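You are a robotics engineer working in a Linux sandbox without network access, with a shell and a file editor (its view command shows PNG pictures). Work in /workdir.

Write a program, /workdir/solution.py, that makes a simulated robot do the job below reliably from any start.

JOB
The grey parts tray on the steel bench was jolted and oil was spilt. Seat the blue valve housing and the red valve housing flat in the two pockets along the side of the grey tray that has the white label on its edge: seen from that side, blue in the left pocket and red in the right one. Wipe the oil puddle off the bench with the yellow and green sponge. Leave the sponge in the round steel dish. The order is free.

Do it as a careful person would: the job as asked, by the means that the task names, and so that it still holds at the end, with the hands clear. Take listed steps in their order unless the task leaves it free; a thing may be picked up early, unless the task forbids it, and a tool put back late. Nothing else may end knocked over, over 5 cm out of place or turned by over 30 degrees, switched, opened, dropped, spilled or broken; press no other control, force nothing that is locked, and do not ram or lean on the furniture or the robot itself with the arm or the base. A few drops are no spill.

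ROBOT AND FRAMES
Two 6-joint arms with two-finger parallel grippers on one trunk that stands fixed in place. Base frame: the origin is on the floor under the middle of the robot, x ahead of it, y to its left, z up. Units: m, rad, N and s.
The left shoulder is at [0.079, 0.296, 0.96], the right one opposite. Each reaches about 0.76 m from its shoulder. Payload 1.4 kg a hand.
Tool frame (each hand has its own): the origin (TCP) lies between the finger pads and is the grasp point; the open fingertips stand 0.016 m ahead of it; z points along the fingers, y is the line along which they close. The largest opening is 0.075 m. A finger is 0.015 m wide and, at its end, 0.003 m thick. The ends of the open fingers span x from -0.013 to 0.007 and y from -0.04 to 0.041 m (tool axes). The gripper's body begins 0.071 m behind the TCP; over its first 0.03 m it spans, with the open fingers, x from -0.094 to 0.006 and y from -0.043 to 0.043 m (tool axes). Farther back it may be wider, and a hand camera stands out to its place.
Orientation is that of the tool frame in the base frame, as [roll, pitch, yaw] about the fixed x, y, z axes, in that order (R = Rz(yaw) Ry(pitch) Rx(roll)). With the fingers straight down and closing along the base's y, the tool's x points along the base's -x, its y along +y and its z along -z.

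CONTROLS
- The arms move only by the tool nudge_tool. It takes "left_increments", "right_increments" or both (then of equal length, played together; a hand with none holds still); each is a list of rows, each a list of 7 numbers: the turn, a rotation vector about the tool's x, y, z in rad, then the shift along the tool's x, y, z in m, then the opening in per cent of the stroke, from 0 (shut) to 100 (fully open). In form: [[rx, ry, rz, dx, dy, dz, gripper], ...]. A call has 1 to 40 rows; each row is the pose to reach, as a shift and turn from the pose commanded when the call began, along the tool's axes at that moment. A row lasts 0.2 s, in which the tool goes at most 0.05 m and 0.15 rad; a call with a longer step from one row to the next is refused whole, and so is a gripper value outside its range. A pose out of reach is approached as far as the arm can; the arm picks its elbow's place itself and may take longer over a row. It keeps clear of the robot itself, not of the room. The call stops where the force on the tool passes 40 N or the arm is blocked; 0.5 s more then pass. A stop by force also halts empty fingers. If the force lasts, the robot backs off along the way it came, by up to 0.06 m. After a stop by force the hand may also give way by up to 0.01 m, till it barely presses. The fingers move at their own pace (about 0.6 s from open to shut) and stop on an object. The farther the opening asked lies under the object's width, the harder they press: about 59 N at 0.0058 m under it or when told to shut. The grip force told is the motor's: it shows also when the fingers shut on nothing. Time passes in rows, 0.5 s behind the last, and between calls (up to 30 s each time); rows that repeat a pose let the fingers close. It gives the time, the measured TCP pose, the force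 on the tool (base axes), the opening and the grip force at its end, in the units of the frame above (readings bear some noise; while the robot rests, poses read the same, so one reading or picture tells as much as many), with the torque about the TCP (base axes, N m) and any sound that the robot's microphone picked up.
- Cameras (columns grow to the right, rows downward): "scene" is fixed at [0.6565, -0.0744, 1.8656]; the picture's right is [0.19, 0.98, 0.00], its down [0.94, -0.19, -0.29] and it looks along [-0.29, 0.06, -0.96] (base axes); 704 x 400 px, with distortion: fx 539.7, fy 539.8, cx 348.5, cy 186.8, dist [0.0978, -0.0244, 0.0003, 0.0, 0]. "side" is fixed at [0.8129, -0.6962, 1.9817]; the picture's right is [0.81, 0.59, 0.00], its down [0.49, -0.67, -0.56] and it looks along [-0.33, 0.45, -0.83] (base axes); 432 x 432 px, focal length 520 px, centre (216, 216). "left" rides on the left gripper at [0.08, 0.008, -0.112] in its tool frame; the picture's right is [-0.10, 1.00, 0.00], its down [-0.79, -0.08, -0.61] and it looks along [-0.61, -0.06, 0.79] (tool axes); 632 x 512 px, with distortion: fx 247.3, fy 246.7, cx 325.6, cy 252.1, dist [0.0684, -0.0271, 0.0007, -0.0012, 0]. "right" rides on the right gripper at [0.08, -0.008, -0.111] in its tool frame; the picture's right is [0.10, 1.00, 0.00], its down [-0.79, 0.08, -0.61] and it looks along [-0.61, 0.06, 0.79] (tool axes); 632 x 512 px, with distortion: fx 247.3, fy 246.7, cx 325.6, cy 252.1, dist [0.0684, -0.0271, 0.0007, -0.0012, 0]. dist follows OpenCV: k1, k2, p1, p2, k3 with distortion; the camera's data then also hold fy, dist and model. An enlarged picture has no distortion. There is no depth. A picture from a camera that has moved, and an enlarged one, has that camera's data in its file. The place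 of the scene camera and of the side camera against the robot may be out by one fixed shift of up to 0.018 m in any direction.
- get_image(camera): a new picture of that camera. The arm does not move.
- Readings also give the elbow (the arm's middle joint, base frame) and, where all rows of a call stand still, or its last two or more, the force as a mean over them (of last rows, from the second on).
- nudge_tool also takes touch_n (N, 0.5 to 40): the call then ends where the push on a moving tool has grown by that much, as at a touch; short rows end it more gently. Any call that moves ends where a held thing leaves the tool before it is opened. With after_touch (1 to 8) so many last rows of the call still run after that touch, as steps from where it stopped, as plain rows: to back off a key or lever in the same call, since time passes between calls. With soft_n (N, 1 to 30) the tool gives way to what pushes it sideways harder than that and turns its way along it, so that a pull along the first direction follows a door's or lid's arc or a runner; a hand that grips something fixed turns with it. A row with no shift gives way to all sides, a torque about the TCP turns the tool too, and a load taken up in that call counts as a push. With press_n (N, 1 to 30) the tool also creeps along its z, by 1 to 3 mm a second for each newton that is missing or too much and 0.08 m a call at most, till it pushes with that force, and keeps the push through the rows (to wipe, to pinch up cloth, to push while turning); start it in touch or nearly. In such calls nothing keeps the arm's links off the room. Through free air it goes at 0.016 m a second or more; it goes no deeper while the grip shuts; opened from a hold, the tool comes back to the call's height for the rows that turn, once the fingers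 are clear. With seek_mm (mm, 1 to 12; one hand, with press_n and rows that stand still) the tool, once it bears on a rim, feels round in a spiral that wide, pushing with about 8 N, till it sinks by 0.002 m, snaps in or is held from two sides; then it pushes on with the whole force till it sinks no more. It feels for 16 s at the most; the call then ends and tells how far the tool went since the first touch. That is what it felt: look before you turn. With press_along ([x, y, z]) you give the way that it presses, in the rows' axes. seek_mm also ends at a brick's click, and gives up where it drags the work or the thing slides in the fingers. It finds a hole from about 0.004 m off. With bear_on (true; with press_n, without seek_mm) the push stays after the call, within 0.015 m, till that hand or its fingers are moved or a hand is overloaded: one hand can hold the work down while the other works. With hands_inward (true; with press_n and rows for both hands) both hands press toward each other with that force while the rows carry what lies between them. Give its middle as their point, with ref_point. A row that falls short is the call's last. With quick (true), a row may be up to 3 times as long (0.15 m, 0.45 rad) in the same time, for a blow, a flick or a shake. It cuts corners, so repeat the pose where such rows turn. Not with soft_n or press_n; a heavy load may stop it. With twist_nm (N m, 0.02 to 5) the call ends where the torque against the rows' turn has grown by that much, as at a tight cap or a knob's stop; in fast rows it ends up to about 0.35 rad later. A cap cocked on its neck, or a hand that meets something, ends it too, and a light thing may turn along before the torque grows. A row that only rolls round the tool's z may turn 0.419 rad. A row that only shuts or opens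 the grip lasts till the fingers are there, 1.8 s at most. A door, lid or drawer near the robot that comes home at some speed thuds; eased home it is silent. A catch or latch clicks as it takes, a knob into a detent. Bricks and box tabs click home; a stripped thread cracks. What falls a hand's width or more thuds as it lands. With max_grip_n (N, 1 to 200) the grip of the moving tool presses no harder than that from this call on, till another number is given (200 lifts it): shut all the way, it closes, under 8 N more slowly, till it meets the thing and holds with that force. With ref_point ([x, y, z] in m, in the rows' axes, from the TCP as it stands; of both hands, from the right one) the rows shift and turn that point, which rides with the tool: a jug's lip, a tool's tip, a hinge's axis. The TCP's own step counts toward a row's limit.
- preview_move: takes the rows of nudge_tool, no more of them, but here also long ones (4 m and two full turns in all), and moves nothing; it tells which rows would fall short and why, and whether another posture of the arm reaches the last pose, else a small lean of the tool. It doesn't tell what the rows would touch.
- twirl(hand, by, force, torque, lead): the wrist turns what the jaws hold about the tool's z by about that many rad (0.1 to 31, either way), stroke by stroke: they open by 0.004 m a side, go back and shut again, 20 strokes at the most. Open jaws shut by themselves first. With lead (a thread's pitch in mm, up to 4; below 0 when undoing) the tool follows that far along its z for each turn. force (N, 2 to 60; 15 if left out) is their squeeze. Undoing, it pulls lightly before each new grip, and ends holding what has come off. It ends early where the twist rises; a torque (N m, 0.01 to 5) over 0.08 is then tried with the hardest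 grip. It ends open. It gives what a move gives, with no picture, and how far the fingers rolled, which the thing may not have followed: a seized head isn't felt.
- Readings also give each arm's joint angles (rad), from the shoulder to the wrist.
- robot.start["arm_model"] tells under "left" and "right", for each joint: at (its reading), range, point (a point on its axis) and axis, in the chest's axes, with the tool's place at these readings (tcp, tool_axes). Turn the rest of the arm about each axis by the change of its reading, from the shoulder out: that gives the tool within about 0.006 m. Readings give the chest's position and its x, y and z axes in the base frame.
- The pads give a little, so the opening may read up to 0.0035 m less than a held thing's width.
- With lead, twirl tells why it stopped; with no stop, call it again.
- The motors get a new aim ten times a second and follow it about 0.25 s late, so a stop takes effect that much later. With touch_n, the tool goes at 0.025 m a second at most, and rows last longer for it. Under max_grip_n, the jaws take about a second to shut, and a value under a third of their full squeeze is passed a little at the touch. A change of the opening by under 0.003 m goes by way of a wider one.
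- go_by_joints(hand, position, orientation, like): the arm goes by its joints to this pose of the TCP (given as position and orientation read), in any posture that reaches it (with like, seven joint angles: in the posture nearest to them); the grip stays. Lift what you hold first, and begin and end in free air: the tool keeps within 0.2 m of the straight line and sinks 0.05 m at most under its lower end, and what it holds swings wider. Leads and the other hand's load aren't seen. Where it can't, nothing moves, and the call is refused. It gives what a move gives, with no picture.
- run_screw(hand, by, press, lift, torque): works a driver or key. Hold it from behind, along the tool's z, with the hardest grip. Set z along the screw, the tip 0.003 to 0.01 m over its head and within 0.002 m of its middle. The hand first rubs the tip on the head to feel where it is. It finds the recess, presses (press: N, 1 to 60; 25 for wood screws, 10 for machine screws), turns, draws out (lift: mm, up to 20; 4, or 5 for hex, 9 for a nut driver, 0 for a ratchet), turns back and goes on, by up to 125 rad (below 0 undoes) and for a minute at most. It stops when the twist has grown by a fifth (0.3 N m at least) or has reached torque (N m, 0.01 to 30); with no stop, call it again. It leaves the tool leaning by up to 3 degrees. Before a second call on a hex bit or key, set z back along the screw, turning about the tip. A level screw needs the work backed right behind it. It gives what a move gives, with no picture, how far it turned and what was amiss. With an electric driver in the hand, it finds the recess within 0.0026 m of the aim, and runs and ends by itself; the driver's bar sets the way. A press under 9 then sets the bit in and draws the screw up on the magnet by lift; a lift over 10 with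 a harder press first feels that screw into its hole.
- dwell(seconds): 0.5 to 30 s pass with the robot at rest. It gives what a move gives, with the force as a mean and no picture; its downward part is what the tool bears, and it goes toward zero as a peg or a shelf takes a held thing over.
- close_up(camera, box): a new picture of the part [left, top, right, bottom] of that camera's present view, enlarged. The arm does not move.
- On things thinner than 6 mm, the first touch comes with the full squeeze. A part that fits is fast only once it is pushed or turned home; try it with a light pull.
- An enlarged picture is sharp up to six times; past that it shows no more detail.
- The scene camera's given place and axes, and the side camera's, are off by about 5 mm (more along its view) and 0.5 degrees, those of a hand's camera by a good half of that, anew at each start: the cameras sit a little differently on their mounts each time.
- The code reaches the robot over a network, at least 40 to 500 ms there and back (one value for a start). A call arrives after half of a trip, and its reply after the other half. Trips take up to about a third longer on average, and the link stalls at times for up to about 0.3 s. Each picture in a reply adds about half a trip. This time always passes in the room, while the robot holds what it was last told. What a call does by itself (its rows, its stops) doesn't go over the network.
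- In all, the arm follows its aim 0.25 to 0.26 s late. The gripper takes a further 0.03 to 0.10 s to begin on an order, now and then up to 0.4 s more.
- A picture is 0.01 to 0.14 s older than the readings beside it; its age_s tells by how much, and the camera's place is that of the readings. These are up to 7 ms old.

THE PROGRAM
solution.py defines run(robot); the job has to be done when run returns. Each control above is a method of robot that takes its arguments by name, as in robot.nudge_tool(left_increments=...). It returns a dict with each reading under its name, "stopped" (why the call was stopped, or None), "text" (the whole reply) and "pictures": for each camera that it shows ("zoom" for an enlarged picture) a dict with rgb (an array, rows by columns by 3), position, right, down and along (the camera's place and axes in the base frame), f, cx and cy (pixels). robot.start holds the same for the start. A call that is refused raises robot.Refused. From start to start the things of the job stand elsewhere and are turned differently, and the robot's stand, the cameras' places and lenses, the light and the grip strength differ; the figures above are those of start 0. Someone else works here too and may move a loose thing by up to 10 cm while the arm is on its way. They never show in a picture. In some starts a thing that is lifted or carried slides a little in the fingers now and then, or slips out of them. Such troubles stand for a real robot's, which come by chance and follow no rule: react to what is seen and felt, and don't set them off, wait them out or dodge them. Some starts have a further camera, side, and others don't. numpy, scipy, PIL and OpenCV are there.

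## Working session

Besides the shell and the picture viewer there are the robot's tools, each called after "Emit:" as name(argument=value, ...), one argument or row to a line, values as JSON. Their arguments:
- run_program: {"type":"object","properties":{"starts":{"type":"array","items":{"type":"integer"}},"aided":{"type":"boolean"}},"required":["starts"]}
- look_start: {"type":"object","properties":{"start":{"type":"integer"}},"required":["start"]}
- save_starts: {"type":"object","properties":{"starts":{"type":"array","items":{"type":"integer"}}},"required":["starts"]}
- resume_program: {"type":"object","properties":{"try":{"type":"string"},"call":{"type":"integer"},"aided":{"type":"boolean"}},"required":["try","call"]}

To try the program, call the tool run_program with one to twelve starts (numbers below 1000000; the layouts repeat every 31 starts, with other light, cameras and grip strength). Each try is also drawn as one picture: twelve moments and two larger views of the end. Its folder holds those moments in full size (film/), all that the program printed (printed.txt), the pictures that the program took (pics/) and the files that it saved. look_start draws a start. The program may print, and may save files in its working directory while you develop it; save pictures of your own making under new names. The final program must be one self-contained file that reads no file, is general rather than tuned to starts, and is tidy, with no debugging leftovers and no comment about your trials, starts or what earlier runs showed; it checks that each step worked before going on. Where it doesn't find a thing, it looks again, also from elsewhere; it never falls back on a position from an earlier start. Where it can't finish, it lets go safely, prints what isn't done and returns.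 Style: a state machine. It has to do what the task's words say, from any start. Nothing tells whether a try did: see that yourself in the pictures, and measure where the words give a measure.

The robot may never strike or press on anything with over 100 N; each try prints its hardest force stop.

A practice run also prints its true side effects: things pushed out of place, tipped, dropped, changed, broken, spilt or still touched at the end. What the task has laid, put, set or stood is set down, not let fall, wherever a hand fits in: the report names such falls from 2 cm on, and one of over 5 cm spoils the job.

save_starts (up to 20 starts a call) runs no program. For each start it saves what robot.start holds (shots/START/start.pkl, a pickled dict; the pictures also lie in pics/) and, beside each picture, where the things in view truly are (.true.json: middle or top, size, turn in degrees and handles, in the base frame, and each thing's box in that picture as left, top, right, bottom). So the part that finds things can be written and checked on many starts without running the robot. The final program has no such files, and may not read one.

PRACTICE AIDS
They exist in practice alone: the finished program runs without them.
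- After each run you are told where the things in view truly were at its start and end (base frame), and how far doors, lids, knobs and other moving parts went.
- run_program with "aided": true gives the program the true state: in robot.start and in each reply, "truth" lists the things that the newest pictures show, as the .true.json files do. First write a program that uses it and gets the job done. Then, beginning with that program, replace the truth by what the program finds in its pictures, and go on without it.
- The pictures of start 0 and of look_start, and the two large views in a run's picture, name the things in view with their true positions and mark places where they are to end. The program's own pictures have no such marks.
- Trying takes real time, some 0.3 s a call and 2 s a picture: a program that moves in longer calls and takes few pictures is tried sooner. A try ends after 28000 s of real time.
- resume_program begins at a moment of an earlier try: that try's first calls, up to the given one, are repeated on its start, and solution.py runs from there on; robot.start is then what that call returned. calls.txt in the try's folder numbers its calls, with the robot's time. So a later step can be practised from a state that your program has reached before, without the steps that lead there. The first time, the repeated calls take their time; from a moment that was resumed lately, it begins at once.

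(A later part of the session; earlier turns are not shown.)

View /workdir/view/oil2.png

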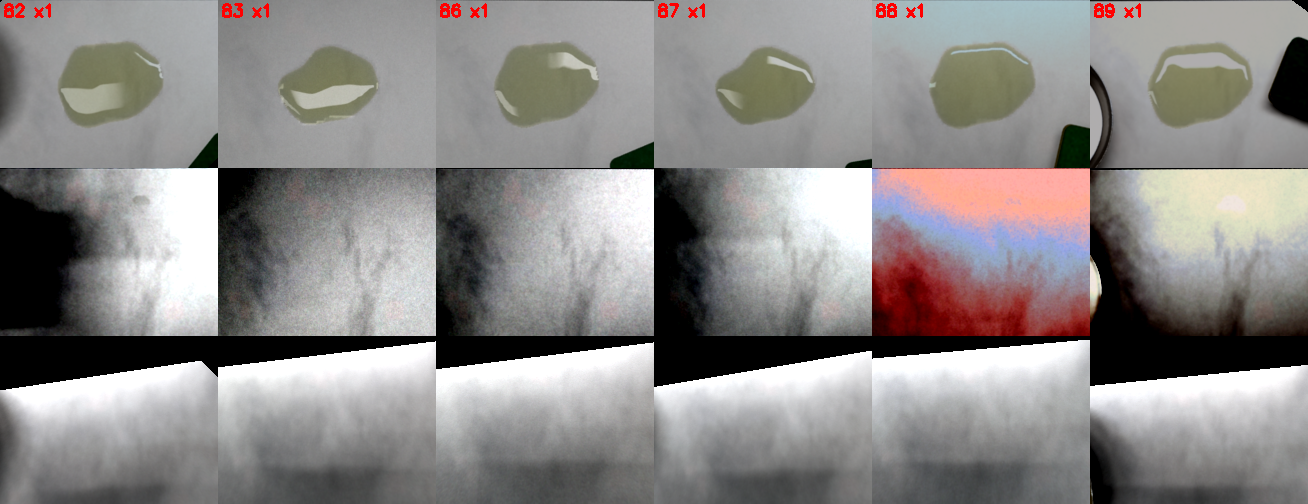

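```bash
cd /workdir; ls; wc -l src/*.py; cat src/a_vision.py
```

```text
__pycache__
dev
pics
runs
shots
solution.py
src
src_v1
src_v2
src_v3
start0
view
  549 src/a_vision.py
  231 src/b_arms.py
  107 src/c_map.py
  703 src/d_job.py
 1590 total
"""Seat two valve housings in the grey tray, wipe up the oil and leave the sponge in the dish.

The fixed camera maps the bench. Each grasp and each set-down is then steered by the
camera of the hand that does it, by fitting the outline of the thing to the picture.
Poses are 4 x 4 matrices in the frame of that map; lengths are in m, angles in rad.
"""
from collections import Counter
from contextlib import suppress
from copy import copy
from dataclasses import dataclass, field, replace
from enum import Enum, auto
from functools import lru_cache
from itertools import product
from typing import Callable

import cv2
import numpy as np
from numpy.linalg import inv, norm
from scipy.spatial.transform import Rotation

BENCH = 0.8
UP = np.array([0.0, 0.0, 1.0])
FINGERS_DOWN = np.diag([-1.0, 1.0, -1.0])
FULL_OPENING = 0.075
WORK_AREA = np.array([[0.24, -0.62], [0.76, 0.56]])


# ---------------------------------------------------------------- geometry

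def rotation(vector):
    return cv2.Rodrigues(np.asarray(vector, float))[0]


def rotation_vector(matrix):
    return Rotation.from_matrix(matrix).as_rotvec()


def frame(position=(0, 0, 0), axes=np.eye(3)):
    pose = np.eye(4)
    pose[:3, :3], pose[:3, 3] = axes, position
    return pose


def level(x, y, z, yaw):
    return frame((x, y, z), rotation(yaw * UP))


def apply(pose, points):
    return np.asarray(points) @ pose[:3, :3].T + pose[:3, 3]


def shifted(pose, shift):
    return frame(shift) @ pose


def raised(pose, height):
    return shifted(pose, height * UP)


def perturbed(pose, change, pivot):
    """The pose turned by change[:3] about the pivot and shifted by change[3:]."""
    axes = rotation(change[:3])
    return frame(pivot - axes @ pivot + change[3:], axes) @ pose


def yaw_of(pose):
    return np.arctan2(pose[1, 0], pose[0, 0])


def tilt_of(pose):
    return np.arccos(np.clip(pose[2, 2], -1, 1))


def wrapped(angle, period=2 * np.pi):
    return (angle + period / 2) % period - period / 2


def distance(a, b):
    return norm(a[:3, 3] - b[:3, 3])


def sideways(a, b):
    return norm(a[:2, 3] - b[:2, 3])


def miss(a, b):
    """The distance between two poses, with their difference in height counted by half."""
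    return np.hypot(sideways(a, b), (a[2, 3] - b[2, 3]) / 2)


def angle_between(a, b):
    return norm(rotation_vector(a[:3, :3] @ b[:3, :3].T))


def tool_pose(position, yaw, lean=(0, 0, 0)):
    """Fingers down, then leaned by a rotation vector, then turned about the vertical."""
    return frame(position, rotation(yaw * UP) @ rotation(lean) @ FINGERS_DOWN)


def tool_path(start, goal, stride):
    """Poses along the straight line; the yaw never goes round the back, where the wrist cannot."""
    ends = []
    for pose in (start, goal):
        yaw = np.arctan2(-pose[0, 1], pose[1, 1])
        ends.append(np.r_[pose[:3, 3], yaw, rotation_vector(rotation(-yaw * UP) @ pose[:3, :3] @ FINGERS_DOWN)])
    count = int(max(distance(start, goal) / stride, norm(ends[1][3:] - ends[0][3:]) / 0.1)) + 1
    return [tool_pose(row[:3], row[3], row[4:]) for row in np.linspace(*ends, count + 1)]


def lattice(*axes):
    return np.array(list(product(*axes)), float)


def outline(length, width, radius, centre=(0, 0, 0), spacing=0.003):
    """Evenly spaced points on a level rounded rectangle, and their outward normals."""
    angles = (np.arange(64) + 0.5) * np.pi / 32
    rays = np.c_[np.cos(angles), np.sin(angles)]
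    loop = np.sign(rays) * [length / 2 - radius, width / 2 - radius] + radius * rays
    loop = np.r_[loop, loop[:1]]
    sides = np.diff(loop, axis=0)
    lengths = norm(sides, axis=1)
    run = np.r_[0, np.cumsum(lengths)]
    count = max(8, int(run[-1] / spacing))
    places = (np.arange(count) + 0.5) * run[-1] / count
    side = np.searchsorted(run, places) - 1
    along = sides[side] / lengths[side, None]
    points = loop[side] + along * (places - run[side])[:, None]
    return np.c_[points, np.zeros(count)] + centre, np.c_[along[:, 1], -along[:, 0], np.zeros(count)]


# ---------------------------------------------------------------- what the things look like

def ramp(value, low, high):
    return np.clip((value - low) / (high - low), 0, 1)


def red(r, g, b):
    return ramp((r - np.maximum(g, b)) / (r + 15), 0.15, 0.35) * ramp((b - g) / (r + 15), -0.25, -0.15)


def blue(r, g, b):
    return ramp((b - r) / (b + 15), 0.08, 0.2) * ramp((b - g) / (b + 15), -0.03, 0.03)


def green(r, g, b):
    return ramp((g - np.maximum(r, b)) / (g + 15), 0.03, 0.09)


def yellow(r, g, b):
    return ramp((np.minimum(r, g) - b) / (g + 15), 0.2, 0.35)


def green_or_yellow(r, g, b):
    return np.maximum(green(r, g, b), yellow(r, g, b))


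def teal(r, g, b):
    return ramp((np.minimum(g, b) - r) / (g + 15), 0.2, 0.35) * ramp(abs(b - g) / (g + 15), 0.3, 0.2)


def grey(r, g, b):
    top = np.maximum(np.maximum(r, g), b)
    return ramp((top - np.minimum(np.minimum(r, g), b)) / (top + 15), 0.3, 0.15)


def any_colour(r, g, b):
    return np.ones_like(r)


def oily(r, g, b):
    return ramp((np.minimum(r, g) - b) / (g + 15), 0.03, 0.09) * ramp(abs(r - g) / (g + 15), 0.14, 0.08)


# The faces along a level edge, each as the outward and the upward part of its normal.
WALL, INNER_WALL, TOP, UNDERSIDE, SKYLINE = (1, 0), (-1, 0), (0, 1), (0, -1), (-1, 0.3)


def edge_ring(length, width, radius, centre, faces, spacing=0.003):
    """Edge rows [point, tangent, two normals]: an edge shows when one of its faces looks at the camera."""
    points, outward = outline(length, width, radius, centre, spacing)
    normals = [out * outward + up * UP for out, up in (faces[0], faces[-1])]
    return np.stack([points, np.cross(UP, outward), *normals], axis=1)


def box_edges(size, radius, spacing):
    return [edge_ring(*size[:2], radius, (0, 0, z), [WALL, face], spacing) for z, face in ((size[2], TOP), (0, UNDERSIDE))]


@dataclass(eq=False)
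class Shape:
    """A thing as the cameras see it, in a frame at the middle of its underside.

    tint is the colour of its top; skin, for a thing that stands out, that of all its faces;
    walls that of its sides, where it differs from the top's.
    """
    name: str
    size: tuple
    radius: float
    edges: np.ndarray
    tint: Callable
    yaws: np.ndarray
    skin: Callable = None
    walls: Callable = None
    inside: np.ndarray = field(init=False)
    outside: np.ndarray = field(init=False)

    def __post_init__(self):
        length, width, height = self.size
        self.inside = lattice(np.linspace(-0.33, 0.33, 5) * length, np.linspace(-0.33, 0.33, 4) * width, [height])
        self.outside = outline(length + 0.03, width + 0.03, 0.015, (0, 0, height), 0.015)[0]

    @property
    def top(self):
        return self.size[2] * UP

    def corners(self, margin=0.0):
        length, width, height = self.size
        return lattice([-length / 2 - margin, length / 2 + margin], [-width / 2 - margin, width / 2 + margin], [0, height])

    def visible_edges(self, pose, eye):
        edges = self.edges @ pose[:3, :3].T
        points = edges[:, 0] + pose[:3, 3]
        sight = eye - points
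        sight /= norm(sight, axis=1)[:, None]
        shown = np.einsum('nkc,nc->nk', edges[:, 2:], sight).max(axis=1) > 0.15
        return points[shown], edges[shown, 1]


def make_housing(name, tint):
    size, radius = (0.060, 0.028, 0.022), 0.0035
    holes = [edge_ring(bore, bore, bore / 2, (x, y, size[2]), [TOP], 0.002)
             for bore, x, y in ((0.0124, 0.0133, 0.002), (0.0046, 0.0243, -0.007), (0.0046, -0.0243, 0.007))]
    edges = np.concatenate(box_edges(size, radius, 0.002) + holes)
    return Shape(name, size, radius, edges, tint, np.radians(np.arange(0, 360, 10)), tint)


def make_tray():
    """Its label is on the -x side; seen from there, +y is on the left. Two other housings fill the far pockets."""
    size, radius = (0.144, 0.190, 0.016), 0.003
    rings = box_edges(size, radius, 0.004)
    for y in (-POCKET_Y, POCKET_Y):
        rings.append(edge_ring(0.034, 0.066, 0.005, (-POCKET_X, y, size[2]), [TOP]))
        rings.append(edge_ring(0.034, 0.066, 0.005, (-POCKET_X, y, POCKET_FLOOR), [INNER_WALL]))
        rings.append(edge_ring(0.034, 0.066, 0.005, (POCKET_X, y, size[2]), [WALL]))
        rings.append(edge_ring(0.028, 0.060, 0.0035, (POCKET_X, y, POCKET_FLOOR + 0.022), [SKYLINE]))
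    return Shape('grey tray', size, radius, np.concatenate(rings), grey, np.radians(np.arange(-90, 90, 3)))


def make_sponge():
    """Where a wall faces the camera, the seam under the green pad shows better than the pad's soft rim."""
    size, radius = (0.095, 0.065, 0.032), 0.009
    rim = edge_ring(0.094, 0.064, radius, (0, 0, 0.0305), [SKYLINE])
    seam = edge_ring(0.094, 0.064, radius, (0, 0, 0.0265), [WALL])
    foot = edge_ring(0.093, 0.063, radius, (0, 0, 0.002), [WALL], 0.005)
    return Shape('sponge', size, radius, np.r_[rim, seam, foot], green, np.radians(np.arange(0, 180, 7.5)), green_or_yellow, yellow)


def make_dish():
    rim = edge_ring(0.150, 0.150, 0.075, (0, 0, 0.042), [TOP])
    floor = edge_ring(0.125, 0.125, 0.0625, (0, 0, DISH_FLOOR), [INNER_WALL], 0.004)
    return Shape('steel dish', (0.150, 0.150, 0.042), 0.075, np.r_[rim, floor], any_colour, np.zeros(1))


def make_open_fingers():
    """The outline of both fingers as the hand's camera sees it, in the tool's frame."""
    z = np.arange(-0.030, 0.0125, 0.0015)
    far, near, thickness = (np.interp(z, FINGER[:, 0], FINGER[:, k]) for k in (1, 2, 3))
    inner = np.c_[far, np.full_like(z, FULL_OPENING / 2), z]
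    outer = np.c_[near, FULL_OPENING / 2 + thickness, z]
    tip = np.linspace((0.007, FULL_OPENING / 2 + 0.0005, 0.0125), (0.007, FULL_OPENING / 2 + 0.002, 0.0125), 4)
    edges = []
    for line, side in product((inner, outer, tip), (-1, 1)):
        points = line * [1, side, 1]
        tangents = np.gradient(points, axis=0)
        facing = np.broadcast_to([0.6, 0, -0.8], points.shape)
        edges.append(np.stack([points, tangents / norm(tangents, axis=1)[:, None], facing, facing], axis=1))
    return Shape('fingers', (0.02, FULL_OPENING, 0.016), 0, np.concatenate(edges), any_colour, np.zeros(1))


# Cross-sections of a finger in the tool's frame: z, least x, greatest x, thickness behind the pad.
FINGER = np.array([[-0.071, -0.0600, 0.007, 0.0230], [-0.050, -0.0550, 0.007, 0.0230],
                   [-0.035, -0.0435, 0.007, 0.0180], [-0.026, -0.0360, 0.007, 0.0132],
                   [-0.020, -0.0310, 0.007, 0.0100], [-0.012, -0.0240, 0.007, 0.0078],
                   [-0.003, -0.0186, 0.007, 0.0054], [0.0095, -0.0110, 0.007, 0.0030],
                   [0.0125, -0.0075, 0.007, 0.0024], [0.0160, -0.0010, 0.002, 0.0020]])
POCKET_X, POCKET_Y, POCKET_FLOOR = 0.036, 0.047, 0.008
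DISH_FLOOR = 0.014
BLUE = make_housing('blue housing', blue)
RED = make_housing('red housing', red)
TRAY = make_tray()
SPONGE = make_sponge()
DISH = make_dish()
OPEN_FINGERS = make_open_fingers()
THINGS = (TRAY, DISH, SPONGE, BLUE, RED)
BASES = {BLUE: TRAY, RED: TRAY, SPONGE: DISH}


# ---------------------------------------------------------------- pictures

class Picture:
    """A camera's picture with its place; `hidden` marks the pixels that are not to be used."""

    def __init__(self, data):
        self.pose = frame(data['position'], Rotation.from_matrix(np.c_[data['right'], data['down'], data['along']]).as_matrix())
        self.focal = np.array([data['f'], data.get('fy', data['f'])])
        self.centre = np.array([data['cx'], data['cy']])
        self.dist = np.asarray(data.get('dist', np.zeros(5)), float)
        rgb = data['rgb'].astype(np.float32)
        self.hidden = np.zeros(rgb.shape[:2], np.uint8)
        some = rgb[::4, ::4].reshape(-1, 3)
        plain = some[(some.min(axis=1) > 0.55 * some.max(axis=1)) & (some.min(axis=1) > 50) & (some.max(axis=1) < 250)]
        cast = np.median(plain / plain.mean(axis=1)[:, None], axis=0) if len(plain) else 1.0
        clipped = ramp(rgb.min(axis=2, keepdims=True), 235, 250)
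        self.rgb = cv2.GaussianBlur((rgb / (cast + clipped * (1 - cast))).astype(np.float32), (0, 0), 0.7)

    @property
    def eye(self):
        return self.pose[:3, 3]

    def pixels(self, points):
        local = (np.asarray(points) - self.eye) @ self.pose[:3, :3]
        ray = np.clip(local[..., :2] / np.maximum(local[..., 2:], 1e-3), -1.8, 1.8)
        k1, k2, p1, p2, k3 = self.dist
        x, y = ray[..., 0], ray[..., 1]
        r2 = np.minimum(x * x + y * y, 3.0)
        gain = 1 + r2 * (k1 + r2 * (k2 + r2 * k3))
        bent = np.stack([x * gain + 2 * p1 * x * y + p2 * (r2 + 2 * x * x),
                         y * gain + 2 * p2 * x * y + p1 * (r2 + 2 * y * y)], axis=-1)
        return bent * self.focal + self.centre

    def sample(self, pixels):
        """The colours at a 2-D array of pixels, and whether each is in plain view."""
        pixels = pixels.astype(np.float32)
        colours = cv2.remap(self.rgb, pixels, None, cv2.INTER_LINEAR, borderMode=cv2.BORDER_REPLICATE)
        hidden = cv2.remap(self.hidden, pixels, None, cv2.INTER_NEAREST, borderValue=1)
        return colours, hidden == 0

    def colours(self, points):
        """The colours of those points that are in plain view."""
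        colours, seen = self.sample(self.pixels(points)[None])
        return colours[seen]

    def share(self, tint, points):
        """How much of the visible points has the tint."""
        colours = self.colours(points)
        return float(tint(*colours.T).mean()) if len(colours) else 0.0

    def box_around(self, points):
        """The part of the picture that shows the points, for a close-up."""
        pixels, size = self.pixels(points), np.array(self.hidden.shape[::-1])
        low = np.clip(pixels.min(axis=0), 0, size - 60)
        return [int(value) for value in (*low, *np.clip(pixels.max(axis=0), low + 60, size))]

    def without(self, *solids):
        """The same picture with these solids, each given by its corners, masked as well."""
        picture = copy(self)
        picture.hidden = self.hidden.copy()
        for corners in solids:
            picture.hide(corners)
        return picture

    def hide(self, points, margin=2):
        hull = cv2.convexHull(np.round(self.pixels(points)).astype(np.int32))
        cv2.fillConvexPoly(self.hidden, hull, 1)
        cv2.polylines(self.hidden, [hull], True, 1, 2 * margin + 1)

    def top_view(self, low, high, height, step):
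        """The plane at this height seen from straight above: colours, visibility and places."""
        xs, ys = np.meshgrid(np.arange(low[0], high[0], step), np.arange(low[1], high[1], step), indexing='ij')
        places = np.stack([xs, ys, np.full_like(xs, height)], axis=-1)
        return *self.sample(self.pixels(places)), places

    def onto_plane(self, points, height):
        rays = points - self.eye
        return self.eye + rays * (height - self.eye[2]) / np.minimum(rays[..., 2:], -1e-3)


# ---------------------------------------------------------------- fitting shapes to pictures

@dataclass
class Fit:
    pose: np.ndarray
    support: float
    colour: float
    seen: float

    @property
    def score(self):
        return self.support + 0.5 * self.colour

    @property
    def good(self):
        return self.support > 0.6 and self.colour > 0.35


def edge_maps(view, seen, directions=8):
    """For each direction of an edge's normal, how strong an edge lies near each cell."""
    shade = cv2.GaussianBlur(np.log(view + 25), (0, 0), 0.8)
    along_x, along_y = np.gradient(shade, axis=(0, 1))
    usable = cv2.erode(seen.astype(np.uint8), np.ones((5, 5))) > 0
    maps = []
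    for angle in np.arange(directions) * np.pi / directions:
        across = norm(along_x * np.cos(angle) + along_y * np.sin(angle), axis=2)
        aslant = norm(along_y * np.cos(angle) - along_x * np.sin(angle), axis=2)
        strength = np.maximum(across - aslant, 0)
        maps.append(cv2.GaussianBlur(np.where(usable, strength / (strength + 0.05), 0.12).astype(np.float32), (0, 0), 1.0))
    return maps


def search(picture, shape, guesses, low, high, step, keep):
    """Slide each guessed pose over the area from low to high; return the best few matches."""
    height = apply(guesses[0], shape.corners())[:, 2].max()
    pad = int((0.8 * max(shape.size) + 0.03) / step)
    view, seen, places = picture.top_view(low - pad * step, high + pad * step, height, step)
    maps = edge_maps(view, seen)
    tint = np.where(seen, shape.tint(*view.transpose(2, 0, 1)), 0.3 if shape.skin else 1).astype(np.float32)
    rows, columns = seen.shape[0] - 2 * pad, seen.shape[1] - 2 * pad

    def mean_over(layers, points, middle):
        cells = np.clip(np.round((points - middle)[:, :2] / step).astype(int) + pad, 0, 2 * pad)
        total = np.zeros((rows, columns), np.float32)
        for layer, (i, j) in zip(layers, cells):
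            total += layer[i:i + rows, j:j + columns]
        return total / len(cells)

    matches = []
    for guess in guesses:
        points, tangents = shape.visible_edges(guess, picture.eye)
        on_top = np.flatnonzero(apply(inv(guess), points)[:, 2] > 0.7 * shape.size[2])
        on_top = on_top[::1 + len(on_top) // 150]
        if not len(on_top):
            continue
        points, tangents = points[on_top], tangents[on_top]
        middle = picture.onto_plane(apply(guess, shape.top), height)
        normals = np.round(np.arctan2(tangents[:, 0], -tangents[:, 1]) * len(maps) / np.pi).astype(int) % len(maps)
        score = mean_over([maps[k] for k in normals], picture.onto_plane(points, height), middle)
        for spots, weight in ((shape.inside, 0.5), (shape.outside, -0.4 * bool(shape.skin))):
            if weight:
                score += weight * mean_over([tint] * len(spots), picture.onto_plane(apply(guess, spots), height), middle)
        i, j = np.unravel_index(score.argmax(), score.shape)
        depth = (picture.eye[2] - apply(guess, shape.top)[2]) / (picture.eye[2] - height)
        matches.append((score[i, j], shifted(guess, (places[i + pad, j + pad] - middle) * depth)))
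    matches.sort(key=lambda match: -match[0])
    return [pose for _, pose in matches[:keep]]


def nearest_edges(picture, points, tangents, span, skin):
    """Look across each edge point, about span pixels each way, for an edge that has the skin's colour beside it.

    Returns the pixels, their normals, how far along the normal the edge lies, its strength
    (0 to 1) and whether the point is in plain view.
    """
    pixels = picture.pixels(points)
    along = picture.pixels(points + 1e-4 * tangents) - pixels
    along /= norm(along, axis=1)[:, None] + 1e-12
    normals = along[:, ::-1] * [1, -1]
    offsets = np.arange(-np.ceil(2 * span) - 2, np.ceil(2 * span) + 2.1, 0.5)
    line = pixels[:, None] + offsets[None, :, None] * normals[:, None]
    strips = [picture.sample(line + k * along[:, None]) for k in (-1.5, 0, 1.5)]
    profile, seen = sum(strip[0] for strip in strips) / 3, strips[1][1]
    slope = norm(profile[:, 2:] - profile[:, :-2], axis=2)
    before, here, after = slope[:, :-2], slope[:, 1:-1], slope[:, 2:]
    contrast = here / (norm(profile[:, 2:-2], axis=2) + 40)
    strength = contrast ** 2 / (contrast ** 2 + 0.02 ** 2) * ((here >= before) & (here > after) & seen[:, :-4] & seen[:, 4:])
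    if skin:
        strength *= cv2.dilate(skin(*profile.transpose(2, 0, 1)), np.ones((1, 9)))[:, 2:-2]
    places = offsets[2:-2] + 0.25 * np.clip((after - before) / (2 * here - before - after + 1e-6), -1, 1)
    best = (strength * contrast ** 0.3 * np.exp(-0.5 * (places / span) ** 2)).argmax(axis=1)
    each, middle = np.arange(len(points)), len(offsets) // 2
    return pixels, normals, places[each, best], strength[each, best], seen[:, middle - 3:middle + 4].all(axis=1)


def refine(picture, shape, start, prior, spread, pivot, slack=0.003):
    """Pull the shape's edges onto those of the picture, from a start up to slack metres off.

    spread holds the standard deviations of the turn (about the pivot) and shift from the prior.
    """
    step = start @ inv(prior)
    change = np.r_[rotation_vector(step[:3, :3]), apply(step, pivot) - pivot]
    scale = picture.focal[0] / norm(start[:3, 3] - picture.eye)
    finest = max(1.0, 0.0005 * scale)
    for span in np.r_[np.geomspace(max(slack * scale, 1.5), finest, 7), finest, finest]:
        pose = perturbed(prior, change, pivot)
        points, tangents = shape.visible_edges(pose, picture.eye)
        if len(points) < 10:
            return Fit(pose, 0, 0, 0)
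        pixels, normals, gaps, strength, seen = nearest_edges(picture, points, tangents, span, shape.skin)
        local = apply(inv(pose), points)
        slopes = np.stack([((picture.pixels(apply(perturbed(prior, change + 1e-5 * unit, pivot), local)) - pixels) * normals).sum(axis=1)
                           for unit in np.eye(6)], axis=1) / 1e-5
        update = np.zeros(6)
        for _ in range(3):
            weights = seen * strength / (1 + ((gaps - slopes @ update) / (0.6 * span)) ** 2) ** 2 / span ** 2
            update = np.linalg.solve(slopes.T @ (weights[:, None] * slopes) + np.diag(spread ** -2.0),
                                     slopes.T @ (weights * gaps) - change / spread ** 2)
        change = change + update
    pose = perturbed(prior, change, pivot)
    support = (seen * strength * np.exp(-0.5 * (gaps / finest) ** 2)).sum() / max(seen.sum(), 20)
    colour = picture.share(shape.tint, apply(pose, shape.inside))
    if shape.skin:
        colour -= picture.share(shape.tint, apply(pose, shape.outside))
    foot, sight = seen & (local[:, 2] < 0.005), picture.eye - pose[:3, 3]
    if shape.walls and foot.any() and sight[2] < 0.9 * norm(sight):
        colour *= ramp(picture.share(shape.walls, apply(pose, local[foot] + 0.012 * UP)), 0.05, 0.3)
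    return Fit(pose, support, colour, seen.mean())


def match(picture, shape, guesses, low, high, spread, step=0.002):
    """The few best fits of the shape within the area, best first."""
    fits = [refine(picture, shape, pose, pose, spread, apply(pose, shape.top), 2.5 * step)
            for pose in search(picture, shape, guesses, low, high, step, 3 + len(guesses) // 20)]
    return sorted(fits, key=lambda fit: -fit.score)


def patches(mask, places, least_area):
    """The connected patches of a top view's mask, each as an array of places, largest first."""
    cell = norm(places[0, 1] - places[0, 0]) ** 2
    count, labels, stats, _ = cv2.connectedComponentsWithStats(mask.astype(np.uint8))
    large = [k for k in range(1, count) if stats[k, cv2.CC_STAT_AREA] * cell >= least_area]
    return sorted((places[labels == k] for k in large), key=len, reverse=True)


def oil_patches(picture, low, high, least_area):
    """The oil-coloured patches that are a little darker and clearly yellower than the steel round them."""
    view, seen, places = picture.top_view(low, high, BENCH, 0.002)
    view = cv2.GaussianBlur(view, (0, 0), 0.8)
    bright = view[..., 1] > 0.5 * np.median(view[seen][:, 1]) if seen.any() else seen
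    found = []
    for patch in patches(seen & bright & (oily(*view.transpose(2, 0, 1)) > 0.5), places, least_area):
        hull = cv2.convexHull(patch[:, :2].astype(np.float32))[:, 0]
        rays = outline(1, 1, 0.5, spacing=0.1)[1]
        around = picture.colours(np.c_[hull[(hull @ rays[:, :2].T).argmax(axis=0)], np.full(len(rays), BENCH)] + 0.01 * rays)
        colour = np.median(picture.colours(patch), axis=0)
        steel = around[grey(*around.T) - oily(*around.T) > 0.5]
        if np.ptp(hull, axis=0).max() < 0.2 and len(steel) > 0.4 * len(rays) and np.mean(around[:, 1] < 0.6 * colour[1]) < 0.15:
            r, g, b = colour / (np.median(steel, axis=0) + 1)
            if g > 0.6 and b / g < 0.9 and abs(r / g - 1) < 0.1:
                found.append(patch)
    return found


def shows_label(picture, tray):
    """Whether the middle of the tray's -x wall is much whiter than the rest of that wall."""
    def brightness(ys):
        points = apply(tray, lattice([-TRAY.size[0] / 2], ys, np.linspace(0.004, 0.012, 5)))
        return picture.sample(picture.pixels(points)[None])[0].min(axis=2)

    beside = np.linspace(0.045, 0.08, 8)
    return np.percentile(brightness(np.linspace(-0.022, 0.022, 30)), 70) > 1.4 * np.median(brightness(np.r_[beside, -beside]))
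```

```bash
cd /workdir; cat src/b_arms.py src/c_map.py
```

```text
# ---------------------------------------------------------------- arms and hands

class Setback(Exception):
    """A step did not work, so the job has to be looked over again."""


class Arm:
    """Kinematics of the six joints that move; the elbow stays well bent, as a stretched arm is erratic."""
    JOINTS = [0, 1, 3, 4, 5, 6]
    KEEP_OFF_LIMITS = np.array([0.05, 0.05, 0.72, 0.04, 0.05, 0.05])
    LEVER = 0.05

    def __init__(self, start, side):
        model = start['arm_model'][side]
        chest = frame(start['chest position'], np.transpose(start['chest axes']))
        self.home = np.array(model['at'])[self.JOINTS]
        self.limits = np.array(model['range'])[self.JOINTS].T
        self.low, self.high = self.limits + [self.KEEP_OFF_LIMITS, -self.KEEP_OFF_LIMITS]
        self.points = apply(chest, np.array(model['point'])[self.JOINTS])
        axes = np.array(model['axis'])[self.JOINTS] @ chest[:3, :3].T
        self.axes = axes / norm(axes, axis=1)[:, None]
        self.tool = chest @ frame(model['tcp'], Rotation.from_matrix(np.transpose(model['tool_axes'])).as_matrix())

    def forward(self, angles):
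        """The tool's pose, and each joint's point and axis."""
        turn, shift, points, axes = np.eye(3), np.zeros(3), [], []
        for point, axis, change in zip(self.points, self.axes, angles - self.home):
            points.append(turn @ point + shift)
            axes.append(turn @ axis)
            turn = turn @ rotation(axis * change)
            shift = points[-1] - turn @ point
        return frame(shift, turn) @ self.tool, np.array(points), np.array(axes)

    def inverse(self, pose, seed, limits=None):
        """The joint angles that come nearest to the pose; its position counts most."""
        low, high = (self.low, self.high) if limits is None else limits
        angles = np.clip(seed, low, high)
        for _ in range(25):
            reached, points, axes = self.forward(angles)
            error = np.r_[pose[:3, 3] - reached[:3, 3], self.LEVER * rotation_vector(pose[:3, :3] @ reached[:3, :3].T)]
            slopes = np.r_[np.cross(axes, reached[:3, 3] - points).T, self.LEVER * axes.T]
            for _ in range(2):
                step = np.linalg.solve(slopes.T @ slopes + 1e-5 * np.eye(6), slopes.T @ error)
                slopes[:, ((angles <= low) & (step < 0)) | ((angles >= high) & (step > 0))] = 0
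            if abs(step).max() < 1e-4:
                break
            angles = np.clip(angles + step * min(1, 0.4 / abs(step).max()), low, high)
        return angles

    def margin(self, pose):
        """How far the joints stay from their limits at the pose; negative if it is out of reach."""
        angles = self.inverse(pose, self.home)
        reached = self.forward(angles)[0]
        if distance(pose, reached) > 0.001 or angle_between(pose, reached) > 0.01:
            return -1.0
        return np.minimum(angles - self.low, self.high - angles).min()


def finger_points(opening, side):
    """Corners of a finger's cross-sections, from its root to its tip, in the tool's frame."""
    return np.array([[(x, side * (opening / 2 + y), z) for x in (far, (far + near) / 2, near) for y in (0, thickness)]
                     for z, far, near, thickness in FINGER])


def hand_points(opening):
    """Points on the fingers, the gripper's body, the camera and the wrist, in the tool's frame."""
    fingers = np.r_[finger_points(opening, -1), finger_points(opening, 1)].reshape(-1, 3)
    body = lattice(np.linspace(-0.094, 0.01, 4), (-0.05, 0, 0.05), (-0.071, -0.11))
    camera = lattice((0.06, 0.105), (-0.03, 0.03), (-0.095, -0.135))
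    wrist = lattice((-0.085, -0.005), (-0.04, 0.04), (-0.15, -0.2))
    return np.r_[fingers, body, camera, wrist]


class Camera:
    def __init__(self, robot, name):
        self.robot, self.name = robot, name
        self.lens = Picture(robot.start['pictures'][name])

    def picture(self, around=None):
        """A new picture: the whole view, or a close-up of the given points."""
        if around is None:
            return Picture(self.robot.get_image(camera=self.name)['pictures'][self.name])
        return Picture(self.robot.close_up(camera=self.name, box=self.lens.box_around(around))['pictures']['zoom'])


class Hand:
    """One arm with its gripper and camera.

    The motors' readings are off by a turn about the tool's point and a shift. `correct` learns
    both from what the camera sees; `pose` and all goals are in the frame of the map.
    """
    FRICTION_LAG = np.array([3.5, 12.5, 6.5, 3.5, 5.5, 4.5]) / 1000
    FULL_LAG_FROM = np.array([5, 3, 4, 10, 4, 3]) / 1000
    ROWS_A_CALL = 18

    def __init__(self, robot, side):
        self.robot, self.side = robot, side
        self.arm, self.camera = Arm(robot.start, side), Camera(robot, side)
        self.turn_error, self.shift_error, self.doubt = np.eye(3), np.zeros(3), 0.04
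        self.load, self.in_hand = None, None
        self.wanted_opening = FULL_OPENING
        self.read(robot.start)
        self.lead = np.zeros(6)
        lens = self.camera.lens
        self.mount = inv(self.reading) @ lens.pose
        fingers = refine(lens, OPEN_FINGERS, self.reading, self.reading, np.repeat([0.003, 0.004], 3), lens.eye, 0.005)
        self.mount_error = inv(fingers.pose) @ self.reading if fingers.support > 0.7 else np.eye(4)
        self.sign = 1 if side == 'left' else -1
        self.parking = tool_pose((0.22, 0.48 * self.sign, 1.0), 0.8 * self.sign)

    def read(self, reply):
        def value(name):
            return reply[f'{self.side}_{name}']

        self.reading = frame(value('position'), Rotation.from_euler('xyz', value('orientation')).as_matrix())
        self.angles = self.arm.inverse(self.reading, np.array(value('joint angles'))[Arm.JOINTS], self.arm.limits)
        self.opening, self.squeeze = value('opening'), value('grasp_force')

    @property
    def pose(self):
        return frame(self.reading[:3, 3] + self.shift_error, self.turn_error @ self.reading[:3, :3])

    @property
    def load_pose(self):
        return self.pose @ self.in_hand

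    def as_read(self, pose):
        return frame(pose[:3, 3] - self.shift_error, self.turn_error.T @ pose[:3, :3])

    def correct(self, correction):
        pose = correction @ self.pose
        self.shift_error = pose[:3, 3] - self.reading[:3, 3]
        self.turn_error = Rotation.from_matrix(pose[:3, :3] @ self.reading[:3, :3].T).as_matrix()
        self.doubt = 0.018

    def forget_errors(self):
        self.turn_error, self.shift_error[2], self.doubt = np.eye(3), 0, 0.04

    def margin(self, pose):
        """The joints' margin at the pose, both as the motors read it and as the hand truly leans."""
        as_read = self.as_read(pose)
        margin = self.arm.margin(as_read)
        return margin if margin < 0 else min(margin, self.arm.margin(frame(as_read[:3, 3], pose[:3, :3])))

    def holding(self, pose):
        """The tool's pose that puts the load at this pose."""
        return pose @ inv(self.in_hand)

    def picture(self, around=None):
        self.camera.lens.pose = self.pose @ self.mount_error @ self.mount
        picture = self.camera.picture(around)
        picture.pose = self.pose @ self.mount_error @ inv(self.reading) @ picture.pose
        for side in (-1, 1):
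            finger = finger_points(self.opening, side)
            for part in (finger[:5], finger[4:]):
                picture.hide(apply(self.pose, part.reshape(-1, 3)))
        picture.hide(apply(self.pose, lattice((-0.094, 0.008), (-0.055, 0.055), (-0.071, -0.13))))
        return picture

    def row(self, change):
        return [float(value) for value in (*rotation_vector(change[:3, :3]), *change[:3, 3], 100 * self.wanted_opening / FULL_OPENING)]

    def send(self, rows, **options):
        """Returns whether all rows were played."""
        try:
            reply = self.robot.nudge_tool(**{f'{self.side}_increments': rows}, **options)
        except self.robot.Refused as refusal:
            raise Setback(f'a move was refused: {refusal}') from refusal
        self.read(reply)
        stop = reply['stopped']
        if stop:
            self.lead = np.zeros(6)
        if self.load is not None and (self.opening < 0.012 or self.squeeze < 2):
            name, self.load = self.load.name, None
            raise Setback(f'the {name} is not in the fingers')
        if stop and 'held thing' not in stop:
            raise Setback(f'the {self.side} hand was stopped: {stop}')
        return not stop

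    def follow(self, poses, **options):
        """Pass through poses as read, aiming each joint ahead by what its friction makes it lag."""
        angles, aim = self.angles, self.angles + self.lead
        origin = last = self.arm.forward(aim)[0]
        rows, recent = [], 0
        for pose in poses:
            step = self.arm.inverse(pose, angles) - angles
            angles, recent = angles + step, 0.7 * recent + step
            lag = self.FRICTION_LAG * np.tanh(recent / self.FULL_LAG_FROM)
            goal = self.arm.forward(angles + lag)[0]
            pieces = int(max(distance(last, goal) / 0.045, angle_between(last, goal) / 0.135)) + 1
            rows += [self.row(inv(origin) @ self.arm.forward(part)[0]) for part in np.linspace(aim, angles + lag, pieces + 1)[1:]]
            aim, last = angles + lag, goal
        played = self.send(rows, **options)
        if played:
            short = angles - self.angles
            self.lead = lag + 0.5 * short * min(1, 0.02 / (abs(short).max() + 1e-9))
        return played

    def move(self, goal, stride=0.03, within=None, **options):
        """Go straight to the goal, or as near as the arm can, and correct till within that distance."""
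        goal = self.as_read(goal)
        path = tool_path(self.reading, goal, stride)[1:]
        while len(path) > self.ROWS_A_CALL:
            self.follow(path[:self.ROWS_A_CALL], **options)
            path = tool_path(self.reading, goal, stride)[1:][-(len(path) - self.ROWS_A_CALL):]
        for _ in range(4):
            played = self.follow(path, **options)
            nearest = self.arm.forward(self.arm.inverse(goal, self.angles))[0]
            if played and (within is None or miss(self.reading, nearest) < within):
                break
            path = tool_path(self.reading, goal, stride)[1:]

    def rub(self, goal, force):
        """Go to the goal and back, pressing down with this force."""
        path = tool_path(self.reading, self.as_read(goal), max(0.01, distance(self.pose, goal) / 16))
        down = [float(value) for value in -UP @ self.pose[:3, :3]]
        self.follow(path[1:] + path[-2::-1], press_n=force, press_along=down)

    def set_opening(self, opening, **options):
        self.wanted_opening = opening
        self.send([self.row(np.eye(4))], **options)

    def grip(self, shape, in_hand, opening, force):
        self.load, self.in_hand = shape, in_hand
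        self.set_opening(opening, max_grip_n=force)

    def release(self, opening):
        self.load = None
        self.set_opening(opening)


# ---------------------------------------------------------------- the map of the bench

@dataclass
class Block:
    """An upright obstacle with rounded corners that stands on the bench; hollow if it has a wall."""
    pose: np.ndarray
    size: tuple
    radius: float = 0.0
    wall: float = np.inf

    def gaps(self, points):
        """The distance of each point from the block, negative inside it."""
        local = apply(inv(self.pose), points)
        past = abs(local[:, :2]) - np.array(self.size[:2]) / 2 + self.radius
        beside = norm(np.maximum(past, 0), axis=1) + np.minimum(past.max(axis=1), 0) - self.radius
        beside = np.maximum(beside, -beside - self.wall)
        above = local[:, 2] - self.size[2]
        return np.where((beside > 0) & (above > 0), np.hypot(beside, above), np.maximum(beside, above))


def clearance(blocks, points):
    return min([points[:, 2].min() - BENCH] + [block.gaps(points).min() for block in blocks])


class Map:
    """Where the things of the job, the oil and the other things within the hands' range are."""

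    def __init__(self):
        self.things, self.others, self.oil = {}, [], None

    def __getitem__(self, shape):
        return self.things[shape]

    def __contains__(self, shape):
        return shape in self.things

    def place(self, shape, pose):
        """Note a thing's pose; what lies in it goes along."""
        for other in [other for other in self.things if self.base_of(other) is shape]:
            self.things[other] = pose @ inv(self[shape]) @ self[other]
        self.things[shape] = pose

    def base_at(self, shape, pose):
        """The tray or the dish, if the shape at this pose would lie on it."""
        for base in (TRAY, DISH):
            if shape not in (TRAY, DISH) and base in self:
                if Block(self[base], (*base.size[:2], 1), base.radius).gaps(apply(pose, shape.corners())).min() < -0.003:
                    return base
        return None

    def base_of(self, shape):
        return self.base_at(shape, self[shape])

    def showing(self, shape, pose):
        """The shape without its lower edges where they are sunk in the tray or the dish."""
        base = self.base_at(shape, pose)
        if base and pose[2, 3] < BENCH + base.size[2]:
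            return replace(shape, edges=shape.edges[shape.edges[:, 0, 2] > 0.01])
        return shape

    def pocket(self, housing):
        """The pose of the housing when it is seated."""
        return self[TRAY] @ level(-POCKET_X, POCKET_Y if housing is BLUE else -POCKET_Y, POCKET_FLOOR, np.pi / 2)

    def in_pocket(self, housing, pose):
        """Whether the housing at this pose has all its lower corners down in its pocket."""
        pocket = self.pocket(housing)
        highest = apply(inv(pocket) @ pose, housing.corners())[::2, 2].max()
        return sideways(pose, pocket) < 0.006 and highest < 0.0048

    def blanks(self):
        """The poses of the two other housings, which fill the tray's far pockets."""
        if TRAY not in self:
            return []
        return [self[TRAY] @ level(POCKET_X, y, POCKET_FLOOR, np.pi / 2) for y in (-POCKET_Y, POCKET_Y)]

    def blocks(self, *but):
        blocks = [Block(pose, shape.size, shape.radius) for shape, pose in self.things.items() if shape not in (DISH, *but)]
        if DISH in self:
            blocks.append(Block(self[DISH], DISH.size, DISH.radius, wall=0.012))
            blocks.append(Block(self[DISH], (*DISH.size[:2], DISH_FLOOR), DISH.radius))
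        return blocks + [Block(pose, BLUE.size) for pose in self.blanks()] + self.others

    def solids(self, *but, margin=0.002):
        """The corners of the things, to mask them in pictures."""
        return [apply(pose, shape.corners(margin)) for shape, pose in self.things.items() if shape not in but]

    def free_spots(self, shape):
        """Places amid the known things, hence on the bench, with room for the shape at any turn."""
        known = np.concatenate(self.solids())
        low, high = known.min(axis=0) + 0.04, known.max(axis=0) - 0.04
        spots = lattice(np.arange(low[0], high[0], 0.02), np.arange(low[1], high[1], 0.02), [BENCH + 0.005])
        room = np.min([block.gaps(spots) for block in self.blocks(shape)], axis=0)
        if self.oil is not None:
            room = np.minimum(room, norm(spots[:, None] - self.oil[::5], axis=2).min(axis=1) + 0.015)
        return spots[room > norm(shape.size[:2]) / 2 + 0.02, :2]

    def note_others(self, picture):
        """Outline the green tray with its parts and the tall teal code reader."""
        self.others = []
        for tint, seen_at, height, least_area in ((green, 0.016, 0.045, 0.004), (teal, 0.155, 0.17, 0.001)):
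            view, seen, places = picture.top_view(WORK_AREA[0], WORK_AREA[1] + (0.1, 0), BENCH + seen_at, 0.003)
            for patch in patches(seen & (tint(*view.transpose(2, 0, 1)) > 0.4), places, least_area):
                middle, size, degrees = cv2.minAreaRect(patch[:, :2].astype(np.float32))
                self.others.append(Block(level(*middle, BENCH, np.radians(degrees)), (*size, height)))
```

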